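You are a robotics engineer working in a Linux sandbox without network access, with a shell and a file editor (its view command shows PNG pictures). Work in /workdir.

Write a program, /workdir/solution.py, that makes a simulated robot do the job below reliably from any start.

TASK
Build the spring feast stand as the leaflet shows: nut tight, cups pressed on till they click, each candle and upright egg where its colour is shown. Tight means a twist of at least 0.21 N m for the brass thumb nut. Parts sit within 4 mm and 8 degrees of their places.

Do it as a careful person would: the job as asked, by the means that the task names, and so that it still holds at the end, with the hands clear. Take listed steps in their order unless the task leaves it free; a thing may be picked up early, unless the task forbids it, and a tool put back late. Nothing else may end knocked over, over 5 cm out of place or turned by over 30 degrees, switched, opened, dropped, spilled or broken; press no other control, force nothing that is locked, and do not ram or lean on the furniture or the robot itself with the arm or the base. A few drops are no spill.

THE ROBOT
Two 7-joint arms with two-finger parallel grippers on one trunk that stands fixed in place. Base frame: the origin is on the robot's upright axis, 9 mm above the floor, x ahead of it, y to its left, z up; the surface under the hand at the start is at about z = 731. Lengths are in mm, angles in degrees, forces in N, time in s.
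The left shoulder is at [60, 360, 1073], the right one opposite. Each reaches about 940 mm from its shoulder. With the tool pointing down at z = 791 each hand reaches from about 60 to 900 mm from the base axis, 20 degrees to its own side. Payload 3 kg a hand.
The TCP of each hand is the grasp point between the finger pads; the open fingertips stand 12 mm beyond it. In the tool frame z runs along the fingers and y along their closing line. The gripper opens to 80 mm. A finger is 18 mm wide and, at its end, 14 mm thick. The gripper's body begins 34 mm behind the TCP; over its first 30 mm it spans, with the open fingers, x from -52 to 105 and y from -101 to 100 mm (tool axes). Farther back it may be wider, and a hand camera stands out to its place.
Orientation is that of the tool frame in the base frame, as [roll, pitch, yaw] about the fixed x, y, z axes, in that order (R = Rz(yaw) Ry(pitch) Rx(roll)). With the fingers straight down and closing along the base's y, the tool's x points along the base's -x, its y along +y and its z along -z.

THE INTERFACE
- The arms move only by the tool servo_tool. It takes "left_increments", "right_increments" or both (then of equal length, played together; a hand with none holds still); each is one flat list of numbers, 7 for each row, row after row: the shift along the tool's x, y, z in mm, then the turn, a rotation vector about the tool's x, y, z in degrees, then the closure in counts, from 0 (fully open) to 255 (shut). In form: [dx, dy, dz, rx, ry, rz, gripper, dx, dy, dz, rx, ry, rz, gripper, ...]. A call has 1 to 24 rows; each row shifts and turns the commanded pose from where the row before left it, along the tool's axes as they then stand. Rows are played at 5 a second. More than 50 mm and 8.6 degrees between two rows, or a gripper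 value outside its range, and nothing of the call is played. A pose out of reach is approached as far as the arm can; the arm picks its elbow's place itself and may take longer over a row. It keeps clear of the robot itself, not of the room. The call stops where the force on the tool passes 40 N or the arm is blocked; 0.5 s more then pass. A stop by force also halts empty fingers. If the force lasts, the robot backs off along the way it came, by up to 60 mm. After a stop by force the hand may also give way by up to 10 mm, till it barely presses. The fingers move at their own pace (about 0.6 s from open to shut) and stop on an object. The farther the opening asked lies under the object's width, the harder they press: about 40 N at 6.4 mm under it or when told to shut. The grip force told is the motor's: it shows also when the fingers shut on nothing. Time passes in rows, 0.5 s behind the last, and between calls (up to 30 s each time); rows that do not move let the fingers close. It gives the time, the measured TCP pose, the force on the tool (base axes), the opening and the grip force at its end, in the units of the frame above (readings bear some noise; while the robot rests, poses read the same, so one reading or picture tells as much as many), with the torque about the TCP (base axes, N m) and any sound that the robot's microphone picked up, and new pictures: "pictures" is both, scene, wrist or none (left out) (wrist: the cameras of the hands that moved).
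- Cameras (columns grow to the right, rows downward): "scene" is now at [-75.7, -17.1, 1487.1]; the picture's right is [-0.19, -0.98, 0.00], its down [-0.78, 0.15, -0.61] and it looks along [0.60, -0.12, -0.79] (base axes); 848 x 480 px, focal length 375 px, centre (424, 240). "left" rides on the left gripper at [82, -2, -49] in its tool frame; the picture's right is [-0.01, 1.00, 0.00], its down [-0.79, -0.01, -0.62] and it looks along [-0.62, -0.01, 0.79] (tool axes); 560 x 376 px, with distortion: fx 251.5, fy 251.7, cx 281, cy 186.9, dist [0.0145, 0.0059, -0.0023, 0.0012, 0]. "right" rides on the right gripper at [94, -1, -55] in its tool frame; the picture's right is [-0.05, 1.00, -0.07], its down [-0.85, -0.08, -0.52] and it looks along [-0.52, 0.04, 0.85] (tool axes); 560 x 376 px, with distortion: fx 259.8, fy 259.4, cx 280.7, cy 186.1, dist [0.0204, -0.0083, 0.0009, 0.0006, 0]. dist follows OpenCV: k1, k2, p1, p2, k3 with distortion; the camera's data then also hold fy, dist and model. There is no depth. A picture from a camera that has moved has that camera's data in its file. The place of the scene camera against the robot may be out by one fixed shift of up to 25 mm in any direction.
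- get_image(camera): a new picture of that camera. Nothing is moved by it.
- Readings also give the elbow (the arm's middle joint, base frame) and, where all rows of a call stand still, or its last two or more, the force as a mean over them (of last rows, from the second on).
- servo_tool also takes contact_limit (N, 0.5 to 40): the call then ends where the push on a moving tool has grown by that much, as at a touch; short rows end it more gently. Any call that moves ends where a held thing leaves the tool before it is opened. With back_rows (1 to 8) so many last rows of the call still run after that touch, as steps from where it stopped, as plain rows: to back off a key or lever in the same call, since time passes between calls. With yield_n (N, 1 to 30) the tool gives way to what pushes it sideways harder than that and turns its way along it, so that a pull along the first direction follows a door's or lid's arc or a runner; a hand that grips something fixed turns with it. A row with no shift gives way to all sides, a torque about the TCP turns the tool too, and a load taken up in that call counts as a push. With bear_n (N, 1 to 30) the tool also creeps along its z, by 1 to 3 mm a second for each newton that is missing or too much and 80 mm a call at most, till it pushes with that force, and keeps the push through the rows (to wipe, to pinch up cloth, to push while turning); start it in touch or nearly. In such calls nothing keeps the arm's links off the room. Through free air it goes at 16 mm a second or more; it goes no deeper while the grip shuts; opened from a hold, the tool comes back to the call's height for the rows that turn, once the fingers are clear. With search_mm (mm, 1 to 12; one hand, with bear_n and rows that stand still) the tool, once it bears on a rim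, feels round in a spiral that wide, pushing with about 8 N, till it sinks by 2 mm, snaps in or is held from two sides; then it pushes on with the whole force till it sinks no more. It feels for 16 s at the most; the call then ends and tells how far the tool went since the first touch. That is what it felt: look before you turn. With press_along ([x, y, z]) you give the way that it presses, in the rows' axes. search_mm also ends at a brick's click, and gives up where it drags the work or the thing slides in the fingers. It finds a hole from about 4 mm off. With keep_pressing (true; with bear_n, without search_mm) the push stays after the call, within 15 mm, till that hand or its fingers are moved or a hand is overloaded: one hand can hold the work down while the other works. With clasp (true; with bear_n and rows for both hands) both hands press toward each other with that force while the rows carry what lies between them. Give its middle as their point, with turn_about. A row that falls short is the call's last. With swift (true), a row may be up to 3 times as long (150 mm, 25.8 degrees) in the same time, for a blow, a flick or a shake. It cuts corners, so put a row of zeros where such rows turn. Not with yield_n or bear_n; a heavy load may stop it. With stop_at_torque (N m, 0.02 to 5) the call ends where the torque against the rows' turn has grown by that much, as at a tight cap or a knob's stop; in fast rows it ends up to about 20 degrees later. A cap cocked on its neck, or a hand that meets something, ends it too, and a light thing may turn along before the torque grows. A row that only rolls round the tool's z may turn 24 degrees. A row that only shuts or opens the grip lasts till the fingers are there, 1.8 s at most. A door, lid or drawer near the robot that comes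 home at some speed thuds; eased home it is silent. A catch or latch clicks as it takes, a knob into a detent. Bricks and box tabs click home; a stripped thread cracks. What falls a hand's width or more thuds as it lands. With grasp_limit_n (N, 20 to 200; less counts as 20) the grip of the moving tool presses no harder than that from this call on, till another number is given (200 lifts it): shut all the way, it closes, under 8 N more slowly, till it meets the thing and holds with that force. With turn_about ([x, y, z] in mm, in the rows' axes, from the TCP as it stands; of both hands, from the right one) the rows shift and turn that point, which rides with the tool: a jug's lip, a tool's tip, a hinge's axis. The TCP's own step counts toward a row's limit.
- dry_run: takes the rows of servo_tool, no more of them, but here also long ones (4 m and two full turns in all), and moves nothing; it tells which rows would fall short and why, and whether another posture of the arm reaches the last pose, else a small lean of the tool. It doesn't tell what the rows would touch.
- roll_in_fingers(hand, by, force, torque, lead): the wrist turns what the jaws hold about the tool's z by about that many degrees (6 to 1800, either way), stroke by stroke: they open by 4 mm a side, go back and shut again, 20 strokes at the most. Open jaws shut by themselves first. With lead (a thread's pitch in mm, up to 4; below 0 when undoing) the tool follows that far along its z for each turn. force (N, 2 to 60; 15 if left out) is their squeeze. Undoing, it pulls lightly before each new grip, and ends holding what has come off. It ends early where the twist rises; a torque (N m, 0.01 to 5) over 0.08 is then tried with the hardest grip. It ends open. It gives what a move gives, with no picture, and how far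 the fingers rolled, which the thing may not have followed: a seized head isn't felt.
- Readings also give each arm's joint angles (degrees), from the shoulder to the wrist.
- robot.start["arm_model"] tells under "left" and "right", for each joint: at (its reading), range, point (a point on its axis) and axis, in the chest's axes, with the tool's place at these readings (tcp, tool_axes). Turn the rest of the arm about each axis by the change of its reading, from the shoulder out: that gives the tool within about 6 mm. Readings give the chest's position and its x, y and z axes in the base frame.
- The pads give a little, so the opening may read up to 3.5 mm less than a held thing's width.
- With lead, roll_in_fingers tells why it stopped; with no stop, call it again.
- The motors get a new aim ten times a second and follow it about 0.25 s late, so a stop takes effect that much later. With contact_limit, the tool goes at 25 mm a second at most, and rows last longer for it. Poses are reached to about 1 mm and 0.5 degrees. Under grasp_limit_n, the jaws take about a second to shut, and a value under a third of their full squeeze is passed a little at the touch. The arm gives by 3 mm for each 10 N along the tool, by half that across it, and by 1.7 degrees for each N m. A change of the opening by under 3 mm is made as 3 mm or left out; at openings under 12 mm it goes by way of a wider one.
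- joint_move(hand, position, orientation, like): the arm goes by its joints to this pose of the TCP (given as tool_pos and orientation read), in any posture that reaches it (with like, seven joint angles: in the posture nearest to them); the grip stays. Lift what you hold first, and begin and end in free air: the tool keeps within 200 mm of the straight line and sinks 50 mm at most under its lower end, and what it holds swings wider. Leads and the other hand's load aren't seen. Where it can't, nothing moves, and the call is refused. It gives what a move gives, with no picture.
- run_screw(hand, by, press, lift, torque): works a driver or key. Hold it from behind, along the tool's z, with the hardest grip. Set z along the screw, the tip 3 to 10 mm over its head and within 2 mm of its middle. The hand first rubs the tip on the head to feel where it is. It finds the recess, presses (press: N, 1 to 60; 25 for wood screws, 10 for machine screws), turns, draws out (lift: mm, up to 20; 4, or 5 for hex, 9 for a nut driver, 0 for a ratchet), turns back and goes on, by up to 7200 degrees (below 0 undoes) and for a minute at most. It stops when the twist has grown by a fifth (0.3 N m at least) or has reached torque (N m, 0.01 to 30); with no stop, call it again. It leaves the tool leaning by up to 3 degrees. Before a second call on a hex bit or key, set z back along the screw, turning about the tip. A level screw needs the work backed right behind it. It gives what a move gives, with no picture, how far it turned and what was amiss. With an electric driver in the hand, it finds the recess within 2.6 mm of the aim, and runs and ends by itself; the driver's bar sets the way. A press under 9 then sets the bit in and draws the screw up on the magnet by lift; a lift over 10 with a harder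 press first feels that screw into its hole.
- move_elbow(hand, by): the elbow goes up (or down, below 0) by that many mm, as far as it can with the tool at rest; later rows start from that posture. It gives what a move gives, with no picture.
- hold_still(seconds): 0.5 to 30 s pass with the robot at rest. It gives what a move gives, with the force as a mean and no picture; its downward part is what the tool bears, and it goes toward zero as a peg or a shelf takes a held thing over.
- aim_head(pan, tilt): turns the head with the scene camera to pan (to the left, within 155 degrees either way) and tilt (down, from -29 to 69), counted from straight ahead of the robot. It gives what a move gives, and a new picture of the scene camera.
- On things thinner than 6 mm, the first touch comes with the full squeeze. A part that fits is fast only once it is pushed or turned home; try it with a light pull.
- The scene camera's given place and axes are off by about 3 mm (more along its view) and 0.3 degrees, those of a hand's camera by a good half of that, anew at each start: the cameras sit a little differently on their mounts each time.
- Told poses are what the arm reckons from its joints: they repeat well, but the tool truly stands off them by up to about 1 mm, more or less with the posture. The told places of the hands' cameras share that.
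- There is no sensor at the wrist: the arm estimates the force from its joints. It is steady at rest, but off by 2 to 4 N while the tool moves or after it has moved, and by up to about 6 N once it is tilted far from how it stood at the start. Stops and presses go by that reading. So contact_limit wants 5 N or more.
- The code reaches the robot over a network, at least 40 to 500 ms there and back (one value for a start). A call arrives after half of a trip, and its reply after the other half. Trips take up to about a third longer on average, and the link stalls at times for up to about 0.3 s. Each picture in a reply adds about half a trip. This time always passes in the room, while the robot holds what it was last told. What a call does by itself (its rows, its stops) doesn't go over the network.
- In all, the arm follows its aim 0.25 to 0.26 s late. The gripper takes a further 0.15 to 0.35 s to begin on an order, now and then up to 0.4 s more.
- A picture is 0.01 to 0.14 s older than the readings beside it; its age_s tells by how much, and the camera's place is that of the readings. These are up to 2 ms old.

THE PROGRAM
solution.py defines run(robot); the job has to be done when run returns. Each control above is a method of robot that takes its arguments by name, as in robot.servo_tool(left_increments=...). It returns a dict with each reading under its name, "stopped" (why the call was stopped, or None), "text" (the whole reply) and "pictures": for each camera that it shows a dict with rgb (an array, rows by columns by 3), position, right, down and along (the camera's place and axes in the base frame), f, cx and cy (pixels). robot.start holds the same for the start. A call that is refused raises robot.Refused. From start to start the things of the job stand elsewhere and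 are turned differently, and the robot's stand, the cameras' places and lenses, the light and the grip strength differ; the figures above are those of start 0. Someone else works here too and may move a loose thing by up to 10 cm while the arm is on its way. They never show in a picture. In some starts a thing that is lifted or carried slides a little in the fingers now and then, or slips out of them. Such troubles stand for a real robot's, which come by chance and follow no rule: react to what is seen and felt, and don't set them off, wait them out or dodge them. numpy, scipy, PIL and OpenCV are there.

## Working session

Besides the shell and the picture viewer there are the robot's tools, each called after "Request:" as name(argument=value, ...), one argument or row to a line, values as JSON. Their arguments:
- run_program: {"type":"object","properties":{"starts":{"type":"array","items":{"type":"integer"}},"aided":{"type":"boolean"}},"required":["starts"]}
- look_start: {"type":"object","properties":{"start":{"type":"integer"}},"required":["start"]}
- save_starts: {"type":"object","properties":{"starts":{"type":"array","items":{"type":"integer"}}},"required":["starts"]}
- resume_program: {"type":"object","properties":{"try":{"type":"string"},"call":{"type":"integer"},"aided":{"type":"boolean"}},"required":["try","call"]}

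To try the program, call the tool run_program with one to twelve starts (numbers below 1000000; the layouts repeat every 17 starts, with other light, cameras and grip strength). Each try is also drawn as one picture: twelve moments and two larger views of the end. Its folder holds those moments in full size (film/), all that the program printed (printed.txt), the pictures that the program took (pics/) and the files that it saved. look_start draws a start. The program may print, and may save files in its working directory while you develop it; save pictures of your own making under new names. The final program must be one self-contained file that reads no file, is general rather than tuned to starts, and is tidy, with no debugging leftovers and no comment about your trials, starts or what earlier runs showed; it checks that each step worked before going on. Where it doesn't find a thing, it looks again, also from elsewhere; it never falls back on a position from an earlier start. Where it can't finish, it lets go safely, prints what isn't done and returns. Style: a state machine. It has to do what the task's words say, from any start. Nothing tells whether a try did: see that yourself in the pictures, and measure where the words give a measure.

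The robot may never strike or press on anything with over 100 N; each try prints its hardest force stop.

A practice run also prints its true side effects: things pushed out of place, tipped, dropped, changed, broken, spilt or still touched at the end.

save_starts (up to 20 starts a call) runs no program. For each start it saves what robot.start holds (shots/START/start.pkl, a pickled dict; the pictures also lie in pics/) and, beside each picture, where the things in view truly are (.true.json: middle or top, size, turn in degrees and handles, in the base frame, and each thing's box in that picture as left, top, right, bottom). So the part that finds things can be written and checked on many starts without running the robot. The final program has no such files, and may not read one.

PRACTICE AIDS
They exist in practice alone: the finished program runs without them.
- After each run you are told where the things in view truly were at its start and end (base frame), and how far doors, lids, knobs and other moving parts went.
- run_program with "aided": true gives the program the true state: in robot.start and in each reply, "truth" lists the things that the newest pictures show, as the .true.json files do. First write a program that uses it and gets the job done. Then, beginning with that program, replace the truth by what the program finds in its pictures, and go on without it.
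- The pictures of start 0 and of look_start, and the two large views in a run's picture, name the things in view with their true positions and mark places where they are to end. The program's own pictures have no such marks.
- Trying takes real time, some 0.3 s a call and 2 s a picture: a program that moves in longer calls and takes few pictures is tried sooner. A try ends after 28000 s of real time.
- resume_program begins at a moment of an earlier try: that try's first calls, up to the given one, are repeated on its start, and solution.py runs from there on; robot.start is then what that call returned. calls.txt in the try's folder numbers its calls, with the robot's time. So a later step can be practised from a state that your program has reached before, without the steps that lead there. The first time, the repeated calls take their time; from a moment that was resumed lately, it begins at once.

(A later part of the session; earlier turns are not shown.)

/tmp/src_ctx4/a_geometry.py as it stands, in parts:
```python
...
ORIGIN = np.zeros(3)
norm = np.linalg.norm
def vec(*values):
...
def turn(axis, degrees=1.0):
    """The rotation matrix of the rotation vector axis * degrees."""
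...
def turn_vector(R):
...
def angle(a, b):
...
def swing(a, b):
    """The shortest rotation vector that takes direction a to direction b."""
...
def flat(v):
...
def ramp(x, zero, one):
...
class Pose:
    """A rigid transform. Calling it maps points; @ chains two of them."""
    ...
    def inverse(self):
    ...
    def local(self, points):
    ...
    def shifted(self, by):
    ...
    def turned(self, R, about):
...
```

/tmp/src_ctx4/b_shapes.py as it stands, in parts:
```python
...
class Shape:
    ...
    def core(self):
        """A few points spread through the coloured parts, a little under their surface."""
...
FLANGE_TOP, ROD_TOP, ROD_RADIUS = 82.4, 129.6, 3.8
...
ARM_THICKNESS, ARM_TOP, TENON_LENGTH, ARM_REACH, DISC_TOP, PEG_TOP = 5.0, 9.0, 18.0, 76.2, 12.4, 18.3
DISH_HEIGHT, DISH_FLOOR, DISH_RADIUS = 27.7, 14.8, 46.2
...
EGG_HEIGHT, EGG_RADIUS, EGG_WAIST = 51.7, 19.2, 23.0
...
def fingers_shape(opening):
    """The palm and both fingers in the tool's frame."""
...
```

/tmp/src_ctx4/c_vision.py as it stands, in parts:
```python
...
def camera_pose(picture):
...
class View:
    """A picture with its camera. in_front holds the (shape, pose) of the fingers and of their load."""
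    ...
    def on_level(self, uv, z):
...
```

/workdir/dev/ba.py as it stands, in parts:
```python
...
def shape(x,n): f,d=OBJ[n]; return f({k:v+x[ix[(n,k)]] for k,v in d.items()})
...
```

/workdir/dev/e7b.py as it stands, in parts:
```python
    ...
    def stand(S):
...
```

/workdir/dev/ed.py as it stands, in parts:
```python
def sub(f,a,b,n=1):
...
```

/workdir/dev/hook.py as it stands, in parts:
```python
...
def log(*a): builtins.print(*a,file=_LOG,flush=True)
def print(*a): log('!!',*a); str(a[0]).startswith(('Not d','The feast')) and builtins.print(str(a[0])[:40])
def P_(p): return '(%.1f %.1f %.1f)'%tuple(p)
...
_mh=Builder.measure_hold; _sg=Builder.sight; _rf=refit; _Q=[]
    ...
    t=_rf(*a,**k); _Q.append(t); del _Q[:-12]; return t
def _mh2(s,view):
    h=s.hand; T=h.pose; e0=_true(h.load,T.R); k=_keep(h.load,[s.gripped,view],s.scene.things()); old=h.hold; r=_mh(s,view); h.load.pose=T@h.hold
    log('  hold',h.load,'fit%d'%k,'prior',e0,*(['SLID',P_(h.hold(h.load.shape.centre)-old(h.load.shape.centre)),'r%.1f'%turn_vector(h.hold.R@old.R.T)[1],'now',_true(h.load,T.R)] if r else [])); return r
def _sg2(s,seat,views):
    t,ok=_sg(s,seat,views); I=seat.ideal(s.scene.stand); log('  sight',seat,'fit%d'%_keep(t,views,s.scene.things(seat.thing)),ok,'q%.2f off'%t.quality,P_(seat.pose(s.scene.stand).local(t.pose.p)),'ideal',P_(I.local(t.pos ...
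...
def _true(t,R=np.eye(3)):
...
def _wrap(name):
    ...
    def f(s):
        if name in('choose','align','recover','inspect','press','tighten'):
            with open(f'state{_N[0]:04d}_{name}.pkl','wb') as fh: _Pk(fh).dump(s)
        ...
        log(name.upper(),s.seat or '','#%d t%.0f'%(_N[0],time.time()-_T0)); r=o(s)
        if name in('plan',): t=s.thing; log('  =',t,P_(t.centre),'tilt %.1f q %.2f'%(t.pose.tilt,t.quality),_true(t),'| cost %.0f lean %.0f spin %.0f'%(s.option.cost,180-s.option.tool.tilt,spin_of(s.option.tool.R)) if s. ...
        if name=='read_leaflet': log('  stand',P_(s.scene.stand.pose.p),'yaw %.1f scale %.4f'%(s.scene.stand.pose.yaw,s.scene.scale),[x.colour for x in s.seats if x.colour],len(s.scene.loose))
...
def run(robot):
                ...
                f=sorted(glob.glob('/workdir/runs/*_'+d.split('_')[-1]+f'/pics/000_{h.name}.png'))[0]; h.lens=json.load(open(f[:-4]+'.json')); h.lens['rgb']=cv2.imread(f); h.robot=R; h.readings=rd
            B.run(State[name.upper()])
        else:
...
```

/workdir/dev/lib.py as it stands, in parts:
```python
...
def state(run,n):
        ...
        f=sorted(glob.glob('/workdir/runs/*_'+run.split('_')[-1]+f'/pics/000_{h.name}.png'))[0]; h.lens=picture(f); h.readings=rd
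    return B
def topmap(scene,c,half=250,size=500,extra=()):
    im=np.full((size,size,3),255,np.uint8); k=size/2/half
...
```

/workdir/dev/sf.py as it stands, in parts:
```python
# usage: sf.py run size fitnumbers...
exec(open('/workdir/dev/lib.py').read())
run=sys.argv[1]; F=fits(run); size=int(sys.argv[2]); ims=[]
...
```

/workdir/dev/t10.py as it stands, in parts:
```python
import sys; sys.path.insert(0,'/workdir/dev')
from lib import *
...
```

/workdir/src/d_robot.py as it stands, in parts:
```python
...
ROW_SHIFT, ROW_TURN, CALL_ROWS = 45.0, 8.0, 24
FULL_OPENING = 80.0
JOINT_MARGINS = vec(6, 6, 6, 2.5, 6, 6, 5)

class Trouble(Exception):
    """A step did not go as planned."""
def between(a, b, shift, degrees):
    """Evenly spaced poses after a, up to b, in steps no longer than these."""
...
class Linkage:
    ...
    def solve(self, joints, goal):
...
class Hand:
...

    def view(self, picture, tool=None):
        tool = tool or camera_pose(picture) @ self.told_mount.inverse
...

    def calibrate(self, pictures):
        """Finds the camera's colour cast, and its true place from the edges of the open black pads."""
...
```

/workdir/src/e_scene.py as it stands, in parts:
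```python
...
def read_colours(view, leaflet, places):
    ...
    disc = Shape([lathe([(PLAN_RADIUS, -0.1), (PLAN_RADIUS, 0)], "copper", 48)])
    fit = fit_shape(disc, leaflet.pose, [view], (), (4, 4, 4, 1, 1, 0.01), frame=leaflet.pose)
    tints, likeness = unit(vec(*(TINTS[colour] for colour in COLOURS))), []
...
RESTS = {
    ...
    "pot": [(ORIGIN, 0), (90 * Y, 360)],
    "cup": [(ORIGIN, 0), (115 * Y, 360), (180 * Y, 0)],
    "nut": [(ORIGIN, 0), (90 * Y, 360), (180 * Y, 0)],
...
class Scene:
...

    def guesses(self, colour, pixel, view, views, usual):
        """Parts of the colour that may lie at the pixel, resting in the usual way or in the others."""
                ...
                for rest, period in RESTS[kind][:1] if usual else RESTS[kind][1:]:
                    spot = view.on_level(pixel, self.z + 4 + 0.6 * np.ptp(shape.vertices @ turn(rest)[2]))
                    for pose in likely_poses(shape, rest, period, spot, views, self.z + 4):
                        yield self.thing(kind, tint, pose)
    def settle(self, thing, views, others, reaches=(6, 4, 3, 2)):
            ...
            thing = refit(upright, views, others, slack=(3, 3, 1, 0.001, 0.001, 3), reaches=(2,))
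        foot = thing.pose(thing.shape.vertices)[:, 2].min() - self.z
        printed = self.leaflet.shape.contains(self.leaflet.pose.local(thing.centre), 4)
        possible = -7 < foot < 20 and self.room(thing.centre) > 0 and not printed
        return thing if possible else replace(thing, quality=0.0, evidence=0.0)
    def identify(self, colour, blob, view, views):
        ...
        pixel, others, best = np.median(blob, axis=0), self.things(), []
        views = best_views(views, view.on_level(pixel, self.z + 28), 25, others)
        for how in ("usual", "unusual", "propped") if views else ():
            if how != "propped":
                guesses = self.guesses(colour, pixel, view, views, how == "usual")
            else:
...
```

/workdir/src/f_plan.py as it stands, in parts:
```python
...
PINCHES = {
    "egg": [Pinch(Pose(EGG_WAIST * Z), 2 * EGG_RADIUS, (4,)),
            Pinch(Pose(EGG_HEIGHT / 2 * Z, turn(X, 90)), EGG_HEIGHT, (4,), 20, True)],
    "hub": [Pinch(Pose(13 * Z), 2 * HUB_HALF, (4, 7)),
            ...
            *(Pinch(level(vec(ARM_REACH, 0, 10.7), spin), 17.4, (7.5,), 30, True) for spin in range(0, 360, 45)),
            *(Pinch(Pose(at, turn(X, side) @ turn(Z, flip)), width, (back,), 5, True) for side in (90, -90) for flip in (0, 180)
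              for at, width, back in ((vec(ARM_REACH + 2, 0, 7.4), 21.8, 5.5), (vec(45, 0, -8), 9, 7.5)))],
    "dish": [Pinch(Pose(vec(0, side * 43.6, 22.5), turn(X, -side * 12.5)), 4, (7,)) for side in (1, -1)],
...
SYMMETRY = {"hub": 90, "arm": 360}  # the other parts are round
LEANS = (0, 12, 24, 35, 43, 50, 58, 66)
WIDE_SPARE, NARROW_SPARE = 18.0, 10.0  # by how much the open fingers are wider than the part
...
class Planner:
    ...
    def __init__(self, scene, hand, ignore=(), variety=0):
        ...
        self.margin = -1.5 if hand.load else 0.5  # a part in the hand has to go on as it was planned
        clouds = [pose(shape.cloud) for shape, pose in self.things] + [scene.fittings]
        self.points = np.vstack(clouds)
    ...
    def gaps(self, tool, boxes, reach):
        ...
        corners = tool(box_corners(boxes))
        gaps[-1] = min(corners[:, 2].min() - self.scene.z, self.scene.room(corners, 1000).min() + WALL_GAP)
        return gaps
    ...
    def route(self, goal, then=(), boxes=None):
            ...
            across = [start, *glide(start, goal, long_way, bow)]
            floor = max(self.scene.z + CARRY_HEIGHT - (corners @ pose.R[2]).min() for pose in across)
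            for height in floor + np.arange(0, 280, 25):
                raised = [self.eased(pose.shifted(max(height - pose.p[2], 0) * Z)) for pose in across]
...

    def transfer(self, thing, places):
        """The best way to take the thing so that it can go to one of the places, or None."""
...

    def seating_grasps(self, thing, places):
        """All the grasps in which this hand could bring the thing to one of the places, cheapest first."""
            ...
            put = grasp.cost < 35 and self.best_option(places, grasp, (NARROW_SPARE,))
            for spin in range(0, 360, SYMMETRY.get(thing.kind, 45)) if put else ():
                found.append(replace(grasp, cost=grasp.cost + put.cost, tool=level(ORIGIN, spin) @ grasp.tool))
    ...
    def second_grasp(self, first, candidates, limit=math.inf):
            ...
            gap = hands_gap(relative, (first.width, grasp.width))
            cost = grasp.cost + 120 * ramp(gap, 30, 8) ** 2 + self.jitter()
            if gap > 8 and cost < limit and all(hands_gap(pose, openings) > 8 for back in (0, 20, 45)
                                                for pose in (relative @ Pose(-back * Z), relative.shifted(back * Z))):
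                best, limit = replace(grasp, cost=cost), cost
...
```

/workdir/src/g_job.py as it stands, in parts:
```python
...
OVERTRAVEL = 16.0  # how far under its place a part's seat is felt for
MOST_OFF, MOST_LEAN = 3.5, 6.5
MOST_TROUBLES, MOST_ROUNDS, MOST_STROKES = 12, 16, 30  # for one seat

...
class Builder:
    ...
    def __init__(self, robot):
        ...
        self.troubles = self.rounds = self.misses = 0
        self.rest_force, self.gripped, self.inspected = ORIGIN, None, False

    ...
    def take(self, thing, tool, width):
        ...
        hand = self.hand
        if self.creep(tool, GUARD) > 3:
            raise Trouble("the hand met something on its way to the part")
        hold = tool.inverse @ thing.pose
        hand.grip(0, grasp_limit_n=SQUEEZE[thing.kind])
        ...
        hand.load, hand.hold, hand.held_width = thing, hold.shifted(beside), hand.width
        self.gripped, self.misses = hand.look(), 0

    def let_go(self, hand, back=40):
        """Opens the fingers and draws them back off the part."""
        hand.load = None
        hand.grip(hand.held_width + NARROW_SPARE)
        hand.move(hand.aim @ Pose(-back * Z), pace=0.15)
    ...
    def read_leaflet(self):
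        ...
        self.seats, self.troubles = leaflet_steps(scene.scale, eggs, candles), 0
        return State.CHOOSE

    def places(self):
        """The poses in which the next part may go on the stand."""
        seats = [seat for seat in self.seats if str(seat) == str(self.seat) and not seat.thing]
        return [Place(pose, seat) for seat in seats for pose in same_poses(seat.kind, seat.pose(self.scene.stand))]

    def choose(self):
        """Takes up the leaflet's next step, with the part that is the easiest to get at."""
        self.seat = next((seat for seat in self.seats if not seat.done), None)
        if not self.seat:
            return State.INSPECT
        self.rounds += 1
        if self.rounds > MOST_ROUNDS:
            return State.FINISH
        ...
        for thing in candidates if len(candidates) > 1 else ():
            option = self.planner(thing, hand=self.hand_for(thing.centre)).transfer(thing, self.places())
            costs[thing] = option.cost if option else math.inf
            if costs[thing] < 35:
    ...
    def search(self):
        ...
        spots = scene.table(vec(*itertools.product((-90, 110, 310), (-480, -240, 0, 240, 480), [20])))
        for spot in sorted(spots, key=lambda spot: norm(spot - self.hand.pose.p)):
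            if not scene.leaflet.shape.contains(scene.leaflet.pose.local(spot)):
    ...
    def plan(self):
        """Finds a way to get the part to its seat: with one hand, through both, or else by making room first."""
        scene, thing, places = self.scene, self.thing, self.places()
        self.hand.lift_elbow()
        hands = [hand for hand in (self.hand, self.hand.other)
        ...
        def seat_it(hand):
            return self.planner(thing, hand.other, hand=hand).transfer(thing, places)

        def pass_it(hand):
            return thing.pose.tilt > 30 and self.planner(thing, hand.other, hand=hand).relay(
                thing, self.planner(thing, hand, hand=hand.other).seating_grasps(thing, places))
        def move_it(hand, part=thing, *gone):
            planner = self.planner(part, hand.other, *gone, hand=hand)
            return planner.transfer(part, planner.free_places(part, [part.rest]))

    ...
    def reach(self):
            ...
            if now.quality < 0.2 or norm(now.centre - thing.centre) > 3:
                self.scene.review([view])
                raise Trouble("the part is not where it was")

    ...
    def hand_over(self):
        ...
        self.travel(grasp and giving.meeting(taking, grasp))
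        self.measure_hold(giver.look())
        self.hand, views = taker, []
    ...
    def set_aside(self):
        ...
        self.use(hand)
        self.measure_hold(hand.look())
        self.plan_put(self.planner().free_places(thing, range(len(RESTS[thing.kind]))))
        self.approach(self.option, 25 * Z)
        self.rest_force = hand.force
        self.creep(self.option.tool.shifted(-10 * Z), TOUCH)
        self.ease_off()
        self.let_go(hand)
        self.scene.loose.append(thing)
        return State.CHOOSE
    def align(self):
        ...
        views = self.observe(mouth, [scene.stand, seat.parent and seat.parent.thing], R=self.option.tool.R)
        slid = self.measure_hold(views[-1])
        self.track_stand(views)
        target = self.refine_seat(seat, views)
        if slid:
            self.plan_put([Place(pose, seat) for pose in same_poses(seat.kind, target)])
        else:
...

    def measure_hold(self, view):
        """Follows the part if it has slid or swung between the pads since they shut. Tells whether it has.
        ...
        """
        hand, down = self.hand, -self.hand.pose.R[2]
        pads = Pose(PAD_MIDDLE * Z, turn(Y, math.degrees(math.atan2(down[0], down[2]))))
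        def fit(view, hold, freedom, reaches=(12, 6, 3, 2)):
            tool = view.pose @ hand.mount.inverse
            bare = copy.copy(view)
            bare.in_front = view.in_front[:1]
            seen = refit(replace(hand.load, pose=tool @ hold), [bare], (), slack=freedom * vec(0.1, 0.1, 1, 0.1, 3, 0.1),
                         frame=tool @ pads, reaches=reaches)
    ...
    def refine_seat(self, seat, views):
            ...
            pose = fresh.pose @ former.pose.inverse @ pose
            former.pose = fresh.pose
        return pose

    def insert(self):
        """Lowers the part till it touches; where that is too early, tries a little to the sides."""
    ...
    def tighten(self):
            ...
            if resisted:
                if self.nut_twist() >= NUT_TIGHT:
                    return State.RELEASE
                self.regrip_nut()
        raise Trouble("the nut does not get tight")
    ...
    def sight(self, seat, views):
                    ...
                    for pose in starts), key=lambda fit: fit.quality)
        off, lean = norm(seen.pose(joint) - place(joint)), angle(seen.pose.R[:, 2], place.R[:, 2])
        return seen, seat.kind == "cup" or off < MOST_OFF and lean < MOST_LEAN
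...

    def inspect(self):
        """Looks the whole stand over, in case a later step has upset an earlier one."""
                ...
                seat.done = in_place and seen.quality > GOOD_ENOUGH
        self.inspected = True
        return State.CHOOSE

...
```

```bash
cd /workdir && cat > /tmp/e.py <<'E'
import sys; sys.path.insert(0,'/workdir/dev')
from ed import *
f='src/d_robot.py'
sub(f,'FULL_OPENING = 80.0\n','FULL_OPENING, PAD_MIDDLE = 80.0, 2.7\n')
between(f,'    def view(self, picture','    def calibrate','''    def view(self, picture, tool=None, at_load=False):
        """The picture as a view. The load hides what is behind it, unless it is the very thing to be looked at."""
        tool = tool or camera_pose(picture) @ self.told_mount.inverse
        load = [(self.load.shape, tool @ self.hold)] if self.load and not at_load else []
        return View(picture, tool @ self.mount, self.tone, [(fingers_shape(round(self.width)), tool), *load])

    def picture(self):
        return self.robot.get_image(camera=self.name)["pictures"][self.name]

    def look(self, at_load=False):
        return self.view(self.picture(), at_load=at_load)

''')
f='src/g_job.py'
sub(f,'self.gripped, self.misses = hand.look(), 0','self.gripped, self.misses = hand.look(at_load=True), 0')
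sub(f,'self.measure_hold(giver.look())','self.measure_hold()')
sub(f,'self.measure_hold(hand.look())','self.measure_hold()')
sub(f,'self.measure_hold(views[-1])','self.measure_hold()')
sub(f,'def measure_hold(self, view):','def measure_hold(self):')
sub(f,'hand, down = self.hand, -self.hand.pose.R[2]','hand, view, down = self.hand, self.hand.look(at_load=True), -self.hand.pose.R[2]')
sub(f,'''            bare = copy.copy(view)
            bare.in_front = view.in_front[:1]
''','')
sub(f,'[bare], ()','[view], ()')
sub(f,'''                self.scene.review([view])
''','')
sub(f,'''            option = self.planner(thing, hand=self.hand_for(thing.centre)).transfer(thing, self.places())
''','''            hand = self.hand_for(thing.centre)
            option = self.planner(thing, hand.other, hand=hand).transfer(thing, self.places())
''')
sub(f,'''        for spot in sorted(spots, key=lambda spot: norm(spot - self.hand.pose.p)):''','''        here = flat(self.hand.pose.p) + (scene.z + 20) * Z
        for spot in sorted([here, *spots], key=lambda spot: norm(spot - here)):''')
sub(f,'''            former.pose = fresh.pose
        return pose''','''            former.pose = fresh.pose
        if seat.kind == "candle":  # let go nearer to upright than its cup, it settles on its foot and not against the wall
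            pose = pose.turned(turn(swing(pose.R[:, 2], Z), 0.6), pose(10 * Z))
        return pose''')
sub(f,'MOST_OFF, MOST_LEAN = 3.5, 6.5\n','MOST_OFF, GOOD_LEAN, MOST_LEAN = 3.5, 5.8, 7.5  # a part that leans more than is good gets a few more tries\n')
between(f,'        off, lean = norm(seen.pose(joint)','    def inspect','''        off = norm(seen.pose(joint) - place(joint))
        lean = max(angle(seen.pose.R[:, 2], place.R[:, 2]), seen.pose.tilt)
        strict = seat.kind in ("egg", "candle") and self.rounds < 5 and not self.inspected
        return seen, seat.kind == "cup" or off < MOST_OFF and lean < (GOOD_LEAN if strict else MOST_LEAN)

    def verify(self):
        """Looks whether the part sits in its place. If it doesn't, it counts as loose again."""
        scene, seat = self.scene, self.seat
        self.thing = thing = seat.thing
        views = [self.hand.look()]
        scene.track_stand(views)
        seen, in_place = self.sight(seat, views)
        if not (in_place and seen.quality > 0.45):
            views = self.observe(thing.pose(thing.shape.core[:12]), [thing])
            self.track_stand(views)
            seen, in_place = self.sight(seat, views)
        if in_place or seen.quality > GOOD_ENOUGH:
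            thing.pose = seen.pose
        felt_fast = seat.kind in ("nut", "cup")
        if felt_fast or seen.quality > 0.15 and (in_place or seen.quality <= GOOD_ENOUGH):
            seat.done, self.troubles, self.rounds = True, 0, 0
            return State.CHOOSE
        seat.thing = None
        scene.built.remove(thing)
        scene.loose.append(thing)
        if seen.quality <= GOOD_ENOUGH:
            raise Trouble("the part has left its seat")
        print(f"The {thing} sits askew, and is set anew.")
        self.rounds += 1
        return State.PLAN if self.rounds <= MOST_ROUNDS else State.FINISH

''')
sub(f,'''        self.track_stand(views)
        for seat in self.seats:''','''        self.track_stand(views)
        self.inspected = True
        for seat in self.seats:''')
sub(f,'''        self.inspected = True
        return State.CHOOSE''','''        return State.CHOOSE''')
sub(f,'''        hand.load = None
        for stroke in range(MOST_STROKES):''','''        self.scene.loose.append(hand.load)
        hand.load = None
        for stroke in range(MOST_STROKES):''')
sub(f,'''>= NUT_TIGHT:
''','''>= NUT_TIGHT:
                    self.scene.loose.remove(self.thing)
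''')
f='src/e_scene.py'
sub(f,'''    def guesses(self, colour, pixel, view, views, usual):''','''    def floor(self, point):
        """The height of what a thing at this point would come to rest on: the mounted dish, or the table."""
        for dish in (thing for thing in self.built if thing.kind == "dish"):
            if norm(flat(point - dish.pose.p)) < DISH_RADIUS and point[2] > dish.pose.p[2]:
                return dish.pose.p[2] + DISH_FLOOR
        return self.z

    def guesses(self, colour, pixel, floor, view, views, usual):''')
sub(f,'view.on_level(pixel, self.z + 4 + 0.6','view.on_level(pixel, floor + 4 + 0.6')
sub(f,'spot, views, self.z + 4):','spot, views, floor + 4):')
sub(f,'''[:, 2].min() - self.z
        printed''','''[:, 2].min() - self.floor(thing.centre)
        printed''')
sub(f,'''        possible = -7 < foot < 20 and self.room(thing.centre) > 0 and not printed''','''        mounted = any(other.kind == thing.kind and norm(other.centre - thing.centre) < 15 for other in self.built)
        possible = -7 < foot < 20 and self.room(thing.centre) > 0 and not printed and not mounted''')
sub(f,'''        views = best_views(views, view.on_level(pixel, self.z + 28), 25, others)
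        for how''','''        floor = self.floor(view.on_level(pixel, self.z + ROD_TOP))
        views = best_views(views, view.on_level(pixel, floor + 28), 25, others)
        for how''')
sub(f,'self.guesses(colour, pixel, view, views, how','self.guesses(colour, pixel, floor, view, views, how')
f='dev/hook.py'
between(f,'def _mh2','def _sg2','''def _mh2(s):
    h=s.hand; T=h.pose; old=h.hold; p0=h.load.pose; ref=s.gripped; del _Q[:]; r=_mh(s); e0=_true(replace(h.load,pose=p0),T.R); h.load.pose=T@h.hold
    log('  hold',h.load,'ref',ref.n,'q',*['%.2f'%t.quality for t in _Q],'prior',e0,*(['SLID',P_(h.hold(h.load.shape.centre)-old(h.load.shape.centre)),'r%.1f'%turn_vector(h.hold.R@old.R.T)[1],'now',_true(h.load,T.R)] if r else [])); return r
''')
sub(f,"('choose','align','recover','inspect','press','tighten')","('choose','align','recover','inspect','press','tighten','plan','hand_over')")
sub(f,"'| cost %.0f lean %.0f spin %.0f'%(","'| %s cost %.0f lean %.0f spin %.0f'%(s.errand and s.errand.name,")
sub('dev/lib.py',"    return B\n","    B.hands[0].other,B.hands[1].other=B.hands[::-1]\n    return B\n")
sub(f,"            B.run(State[name.upper()])","            B.hands[0].other,B.hands[1].other=B.hands[::-1]; B.__dict__.setdefault('errand',State.ALIGN); globals().get('PREP') and PREP(B)\n            B.run(State[name.upper()])")
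E
python3 /tmp/e.py; cat > dev/t11.py <<'E'
"""offline: plan for lying parts + hand-over"""
import sys; sys.path.insert(0,'/workdir/dev')
from lib import *
def goto(h,rows):
    j=h.joints
    for r in rows:
        k=h.linkage.solve(j,r); j=j if k is None else k
    h.readings[h.name+'_joint angles']=j; h.readings[h.name+'_tool_pos']=r.p; h.readings[h.name+'_orientation']=Rotation.from_matrix(r.R).as_euler('xyz',True); h.aim=h.pose
    if h.load: h.load.pose=h.pose@h.hold
Builder.travel=lambda s,rows: goto(s.hand,rows or 1/0)
Hand.lift_elbow=lambda s:None
def trial(B,t):
    B.thing=t; B.seat=next(s for s in B.seats if str(s)==str(t) and not s.thing); t0=time.time()
    try: r=B.plan()
    except Trouble as e: return print(t,'FAIL %.0fs'%(time.time()-t0))
    o=B.option; h=B.hand; out=f'{B.thing} t{t.pose.tilt:.0f} {r.name} {B.errand and B.errand.name} {h.name[0]} cost {o.cost:.0f} lean {180-o.tool.tilt:.0f} at {t.pose.local(o.tool.p).round()} w{o.width:.0f} {o.stroke if o.stroke is not None else ""} {time.time()-t0:.0f}s'
    if B.errand is State.HAND_OVER:
        t0=time.time(); h.load,h.hold,h.held_width=t,o.tool.inverse@t.pose,o.width; h.readings[h.name+'_gripper_width']=o.width; B.scene.loose.remove(t); goto(h,o.rows+[o.tool,o.tool.shifted(50*Z)])
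        giving,taking=B.planner(h.other),B.planner(h,hand=h.other)
        g=giving.second_grasp(Grasp(0.0,h.hold.inverse,h.held_width),taking.seating_grasps(t,B.places())); rows=g and giving.meeting(taking,g)
        if rows:
            goto(h,rows); rel=h.hold@g.tool; B.hand=h.other; h.readings[h.other.name+'_gripper_width']=g.width+10
            ok=[]
            for off in ([0,45,-g.hover-30],[0,-45,-g.hover-30],[0,0,-g.hover-15]):
                rr=B.planner().route(t.pose@g.tool@Pose(off)); ok.append(rr and len(rr)); rr and goto(h.other,rr)
            out+=f' | g2 {g.cost:.0f} lean {180-g.tool.tilt:.0f} ang {rel.tilt:.0f} gap {hands_gap(rel,(o.width,g.width)):.0f} at {(h.pose.p-B.scene.z*Z).round()} n{len(rows)} {ok} {time.time()-t0:.0f}s'
        else: out+=f' | NO MEETING {bool(g)}'
    print(out,flush=True)
def lay(B,name,k,spot,yaw):
    t=next(t for t in B.scene.loose if name in str(t)); t.pose=resting(t.shape,turn(Z,yaw)@turn(RESTS[t.kind][k][0]),vec(*spot,B.scene.z)); return t
if __name__=='__main__':
    B=state('020s26',240); trial(B,B.thing)
    for name,k,n in (('egg',1,30),('arm',2,160),('cup',1,420),('cup',2,420),('pot',1,480),('candle',1,560),('nut',2,260),('nut',1,260),('hub',1,110)):
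        B=state('020s29',n); B.hand=B.hands[0]; trial(B,lay(B,name,k,(760,400),40))
E
python3 dev/t11.py
```

```text
arm t89 PUSH None l cost 33 lean 0 at [ 40. -20.   0.] w0 [25.  0.  0.] 8s
yellow egg t90 PICK SET_ASIDE l cost 119 lean 10 at [-4. -1. 23.] w38  23s
arm t85 PICK HAND_OVER l cost 76 lean 5 at [77. -6.  7.] w22  2s | g2 106 lean 12 ang 90 gap 17 at [580. 240. 170.] n23 [28, 8, 7] 2s
cup t115 PICK HAND_OVER l cost 40 lean 35 at [-2.  0.  7.] w37  5s | g2 3 lean 0 ang 150 gap 27 at [500. 240. 240.] n41 [16, 4, 7] 5s
cup t180 PICK HAND_OVER l cost 5 lean 0 at [0. 0. 7.] w37  2s | g2 0 lean 0 ang 180 gap 34 at [500. 240. 240.] n30 [16, None, 5] 4s
pot t90 PICK ALIGN l cost 79 lean 26 at [-4.  1. 63.] w52  8s
yellow candle t90 PICK HAND_OVER l cost 13 lean 0 at [-5.  0. 35.] w19  5s | g2 13 lean 0 ang 90 gap 26 at [580. 240. 170.] n30 [17, 4, 5] 3s
nut t180 PICK HAND_OVER l cost 5 lean 0 at [-0.  0. -0.] w28  1s | g2 23 lean 0 ang 180 gap 22 at [580. 240. 240.] n32 [None, 31, None] 4s
nut t90 PICK SET_ASIDE l cost 102 lean 0 at [-8.  0.  8.] w28  14s
hub t90 PICK ALIGN l cost 83 lean 24 at [-4.  0. 14.] w50  9s/workdir/dev/t11.py:34: UserWarning: Gimbal lock detected. Setting third angle to zero since it is not possible to uniquely determine all angles.
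  B=state('020s29',n); B.hand=B.hands[0]; trial(B,lay(B,name,k,(760,400),40))
```

```bash
cd /workdir && cat > /tmp/a.py <<'E'
import sys; sys.path.insert(0,'/workdir/dev')
from t11 import *
B=state('020s26',240); t=B.thing; P=B.planner(t,B.hand.other); print(t.pose(t.shape.vertices)[:,2].min()-B.scene.z, t.pose(vec((0,0,0),(76,0,10)))[:,2]-B.scene.z,t.quality)
for g in grasps('arm',t.shape,B.scene.scale,True):
    tool=t.pose@g.tool
    if tool.R[2,2]<-0.8: gp=P.gaps(tool,hand_boxes(g.width+10),12); print(round(g.width),round(180-tool.tilt),gp[1].round(1),gp[-1].round(1),gp.min().round(1),end=' | ')
B=state('020s29',30); t=lay(B,'egg',1,(760,400),40); sg=B.planner(t,B.hands[0],hand=B.hands[1]).seating_grasps(t,B.places()); print(len(sg))
for g in grasps('egg',t.shape,B.scene.scale,True):
    if g.width<45 and g.tool.tilt<91:
        gs=[hands_gap(g.tool.inverse@s.tool,(g.width+10,s.width+10)) for s in sg]; k=np.argmax(gs); print(round(180-g.tool.tilt),np.sign(g.tool.R[0,2]),round(gs[k]),round(180-sg[k].tool.tilt),end=' | ')
E
python3 /tmp/a.py
```

```text
-2.447673081568837 [0.37 6.72] 0.9251008562922276
20 5 12.0 -1.1 -2.6 | 8 5 12.0 -1.8 -1.8 | 20 5 12.0 -1.1 -2.6 | 8 5 12.0 -1.8 -1.8 | 20 20 12.0 -3.0 -3.0 | 8 10 12.0 -2.6 -2.6 | 8 20 -1.4 -3.8 -3.8 | 20 20 12.0 -3.0 -3.0 | 8 20 12.0 -3.8 -3.8 | 8 10 12.0 -2.6 -2.6 | 8 35 -17.5 -22.5 -22.5 | 8 35 -19.3 -5.4 -19.3 | 0Traceback (most recent call last):
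  File "/tmp/a.py", line 10, in <module>
    gs=[hands_gap(g.tool.inverse@s.tool,(g.width+10,s.width+10)) for s in sg]; k=np.argmax(gs); print(round(180-g.tool.tilt),np.sign(g.tool.R[0,2]),round(gs[k]),round(180-sg[k].tool.tilt),end=' | ')
                                                                                 ~~~~~~~~~^^^^
    return _wrapfunc(a, 'argmax', axis=axis, out=out, **kwds)
    return _wrapit(obj, method, *args, **kwds)
    result = getattr(arr, method)(*args, **kwds)
ValueError: attempt to get argmax of an empty sequence
```

```bash
cd /workdir && cat > /tmp/a.py <<'E'
import sys; sys.path.insert(0,'/workdir/dev')
from t11 import *
B=state('020s29',30); t=lay(B,'egg',1,(760,400),40); B.seat=next(s for s in B.seats if str(s)==str(t) and not s.thing); sg=B.planner(t,B.hands[0],hand=B.hands[1]).seating_grasps(t,B.places()); print(len(sg))
for g in grasps('egg',t.shape,B.scene.scale,True):
    if g.width<45 and g.tool.tilt<91:
        gs=[hands_gap(g.tool.inverse@s.tool,(g.width,s.width)) for s in sg]; k=np.argmax(gs); print(round(180-g.tool.tilt),np.sign(g.tool.R[0,2]),round(gs[k]),round(180-sg[k].tool.tilt),end=' | ')
E
python3 /tmp/a.py
```

```text
48
90 1.0 -2 24 | 90 -1.0 -2 24 | 105 1.0 -1 0 | 105 -1.0 -1 0 | 120 1.0 4 0 | 150 -1.0 14 0 | 150 1.0 14 0 | 120 -1.0 0 12 | 135 -1.0 -1 24 | 135 1.0 8 0 | 
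```

```bash
cd /workdir && cat > /tmp/e.py <<'E'
import sys; sys.path.insert(0,'/workdir/dev')
from ed import *
f='src/f_plan.py'
sub(f,'''    "egg": [Pinch(Pose(EGG_WAIST * Z), 2 * EGG_RADIUS, (4,)),
''','''    "egg": [Pinch(Pose(EGG_WAIST * Z), 2 * EGG_RADIUS, (4, 8)), Pinch(Pose(19 * Z), 2 * EGG_RADIUS, (4,), 5, True),
''')
sub(f,'LEANS = (0, 12, 24, 35, 43, 50, 58, 66)','LEANS = (0, 12, 24, 35, 43, 50)')
sub(f,'SYMMETRY.get(thing.kind, 45)','SYMMETRY.get(thing.kind, 30)')
sub(f,'''        clouds = [pose(shape.cloud)''','''        feet = [thing.pose(thing.shape.vertices)[:, 2].min() for thing in ignore if isinstance(thing, Thing)]
        self.floor = np.clip(min(feet, default=scene.z), scene.z - 4, scene.z)  # the table's height, by the part to be taken
        clouds = [pose(shape.cloud)''')
sub(f,'gaps[-1] = min(corners[:, 2].min() - self.scene.z,','gaps[-1] = min(corners[:, 2].min() - self.floor,')
sub(f,'''            floor = max(self.scene.z + CARRY_HEIGHT - (corners @ pose.R[2]).min() for pose in across)
            for height in floor +''','''            lowest = max(self.scene.z + CARRY_HEIGHT - (corners @ pose.R[2]).min() for pose in across)
            for height in lowest +''')
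sub(f,'21.8, 5.5), (vec(45, 0, -8), 9, 7.5)','21.8, 6.5), (vec(45, 0, -8), 9, 8.5)')
sub('src/e_scene.py','"cup": [(ORIGIN, 0), (115 * Y, 360), (180 * Y, 0)]','"cup": [(ORIGIN, 0), (49 * Y, 360), (115 * Y, 360), (180 * Y, 0)]')
f='src/g_job.py'
sub(f,'''        if self.creep(tool, GUARD) > 3:
            raise Trouble("the hand met something on its way to the part")
        hold =''','''        self.rest_force = hand.force
        if self.creep(tool, GUARD) > 3:
            raise Trouble("the hand met something on its way to the part")
        self.ease_off()
        hold =''')
E
python3 /tmp/e.py; sed -i "s/for name,k,n in (('egg',1,30).*/for name,k,n in (('egg',1,30),('cup',1,420),('pot',1,480),('hub',1,110)):/" dev/t11.py; python3 dev/t11.py 2>&1 | cut -c1-200
```

```text
arm t89 PICK SET_ASIDE l cost 108 lean 5 at [42. -8. -7.] w8  5s
yellow egg t90 PICK SET_ASIDE l cost 119 lean 10 at [-8. -1. 23.] w38  41s
cup t49 PICK SET_ASIDE l cost 109 lean 41 at [-4. -0. 21.] w19  16s
pot t90 PICK HAND_OVER l cost 13 lean 0 at [-7.  0. 28.] w54  9s | g2 2 lean 0 ang 90 gap 28 at [580. 240. 170.] n29 [16, 5, 4] 3s
hub t90 PICK HAND_OVER l cost 36 lean 0 at [-21.   0.  10.] w20  6s | g2 46 lean 35 ang 125 gap 24 at [580. 240. 170.] n44 [22, 4, 4] 4s
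```

```bash
cd /workdir && cat > /tmp/a.py <<'E'
import sys; sys.path.insert(0,'/workdir/dev')
from t11 import *
def show(B,t):
    B.seat=next(s for s in B.seats if str(s)==str(t) and not s.thing); sg=B.planner(t,B.hands[0],hand=B.hands[1]).seating_grasps(t,B.places()); print('\n',t,len(sg),sorted({(round(s.cost),round(180-s.tool.tilt)) for s in sg}))
    P=B.planner(t,B.hands[1],hand=B.hands[0])
    for g in grasps(t.kind,t.shape,B.scene.scale,True):
        o=P.best_option([Place(p) for p in same_poses(t.kind,t.pose)],g,(10,))
        if o and sg and (t.kind=='arm' or g.tool.tilt<70):
            gs=[hands_gap(g.tool.inverse@s.tool,(g.width,s.width)) for s in sg]; k=np.argmax(gs); rel=g.tool.inverse@sg[k].tool
            print(g.tool.p.round(),round(180-g.tool.tilt),round(gs[k]),[round(hands_gap(p,(g.width+10,sg[k].width+10))) for b in (0,20,45) for p in (rel@Pose(-b*Z),rel.shifted(b*Z))][1:],round(180-sg[k].tool.tilt))
B=state('020s26',240); show(B,B.thing)
B=state('020s29',30); show(B,lay(B,'egg',1,(760,400),40))
E
python3 /tmp/a.py
```

```text
 arm 7 [(37, 0), (43, 0), (54, 12), (61, 12), (65, 24), (68, 12)]
[73. -6.  7.] 90 6 [6, 17, 6, 25, 6] 12
[42. -8. -7.] 90 -16 [-16, -6, -16, 0, -5] 12
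[42. -8. -7.] 90 -16 [-16, -6, -16, 0, -5] 12
[44. -8. -7.] 90 3 [3, 4, 7, 17, 14] 12
[44. -8. -7.] 90 3 [3, 4, 7, 17, 14] 12

 yellow egg 132 [(12, 0), (27, 12), (30, 12), (31, 12), (33, 12), (40, 24), (41, 24), (42, 24), (45, 24), (49, 35)]
[ 3.  0. 21.] 120 0 [0, 4, 4, 21, 43] 12
[-7.  0. 19.] 120 10 [6, 19, 26, 40, 43] 0
[ 7.  0. 19.] 120 -6 [1, 11, -3, 24, 34] 12
[ 6.  0. 17.] 135 4 [4, 18, 24, 41, 49] 0
```

```bash
cd /workdir && cat > /tmp/e.py <<'E'
import sys; sys.path.insert(0,'/workdir/dev')
from ed import *
f='src/f_plan.py'
sub(f,'''(4, 8)), Pinch(Pose(19 * Z), 2 * EGG_RADIUS, (4,), 5, True),
''','''(4,)),
''')
between(f,'            *(Pinch(Pose(at, turn(X, side)','    "dish"','''            *(Pinch(Pose(at, turn(X, side) @ turn(Z, flip)), width, backs, 5, True) for side in (90, -90) for flip in (0, 180)
              for at, width, backs in ((vec(ARM_REACH + 2, 0, 7.4), 21.8, (6, 8.5)), (vec(45, 0, -8), 9, (8, 10))))],
''')
between(f,'    def transfer(self','    def seating_grasps','''    def transfer(self, thing, places, makeshift=False):
        """The best way to take the thing so that it can go to one of the places, or None."""
        return self.best_take(thing, lambda grasp, limit: self.best_option(places, grasp, (NARROW_SPARE,), limit), makeshift)

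''')
sub(f,'''            if gap > 8 and cost < limit and all(hands_gap(pose, openings) > 8 for back in (0, 20, 45)
''','''            if gap > 5 and cost < limit and all(hands_gap(pose, openings) > 5 for back in (0, 20, 45)
''')
sub(f,'120 * ramp(gap, 30, 8) ** 2','200 * ramp(gap, 30, 5) ** 2')
f='src/g_job.py'
sub(f,'''            return self.planner(thing, hand.other, hand=hand).transfer(thing, places)
''','''            makeshift = thing.kind == "egg" and thing.pose.tilt > 60
            return self.planner(thing, hand.other, hand=hand).transfer(thing, places, makeshift)
''')
sub(f,'planner.free_places(part, [part.rest]))','planner.free_places(part, {0, part.rest}), makeshift=True)')
sub(f,'return thing.pose.tilt > 30 and self.planner(','return thing.pose.tilt > 30 and thing.kind != "egg" and self.planner(')
between(f,'    def places(self','    def choose','''    def places(self):
        """The poses in which the next part may go on the stand."""
        seats = [seat for seat in self.seats if str(seat) == str(self.seat) and not seat.thing]
        return [place for seat in seats for place in self.places_at(seat, seat.pose(self.scene.stand))]

    def places_at(self, seat, pose):
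        """An egg that lay on its side may first go into its ring at a slant, to be righted from there."""
        slants = [by for by in (35, -35, 50, -50) if seat.kind == "egg" and self.toppled]
        return [Place(same.turned(turn(same.R[:, 1], slant), same(EGG_WAIST * Z)), seat, 2 * abs(slant))
                for same in same_poses(seat.kind, pose) for slant in (0, *slants)]

''')
sub(f,'makeshift = thing.kind == "egg" and thing.pose.tilt > 60','makeshift = thing.kind == "egg" and self.toppled')
sub(f,'''        scene, thing, places = self.scene, self.thing, self.places()
''','''        self.toppled = self.thing.pose.tilt > 60
        scene, thing, places = self.scene, self.thing, self.places()
''')
sub(f,'self.rest_force, self.gripped, self.inspected = ORIGIN, None, False','self.rest_force, self.gripped, self.toppled, self.inspected = ORIGIN, None, False, False')
sub(f,'self.plan_put([Place(pose, seat) for pose in same_poses(seat.kind, target)])','self.plan_put(self.places_at(seat, target))')
sub('dev/hook.py',"B.__dict__.setdefault('errand',State.ALIGN);","B.__dict__.setdefault('errand',State.ALIGN); B.__dict__.setdefault('toppled',False);")
sub('dev/lib.py',"    return B\n","    B.__dict__.setdefault('toppled',False); return B\n")
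E
python3 /tmp/e.py; sed -i "s/for name,k,n in (('egg',1,30).*/for name,k,n in (('egg',1,30),('cup',1,420)):/" dev/t11.py; python3 dev/t11.py 2>&1 | cut -c1-200; ls runs/020_start26/state02[34]* runs/020_start31/state012*
```

```text
arm t89 PICK HAND_OVER l cost 140 lean 10 at [75. -8.  7.] w20  4s | g2 144 lean 0 ang 90 gap 12 at [580. 120. 170.] n13 [29, None, 14] 4s
yellow egg t90 PICK ALIGN l cost 99 lean 10 at [-4. -1. 23.] w38  9s
cup t49 PICK SET_ASIDE l cost 52 lean 19 at [-4.  0. 27.] w19  20s
runs/020_start26/state0235_choose.pkl
runs/020_start26/state0240_recover.pkl
runs/020_start26/state0242_choose.pkl
runs/020_start26/state0247_recover.pkl
runs/020_start26/state0249_choose.pkl
runs/020_start31/state0123_recover.pkl
runs/020_start31/state0125_choose.pkl
```

```bash
cd /workdir && ./mk ""
```

```text
(no output)
```

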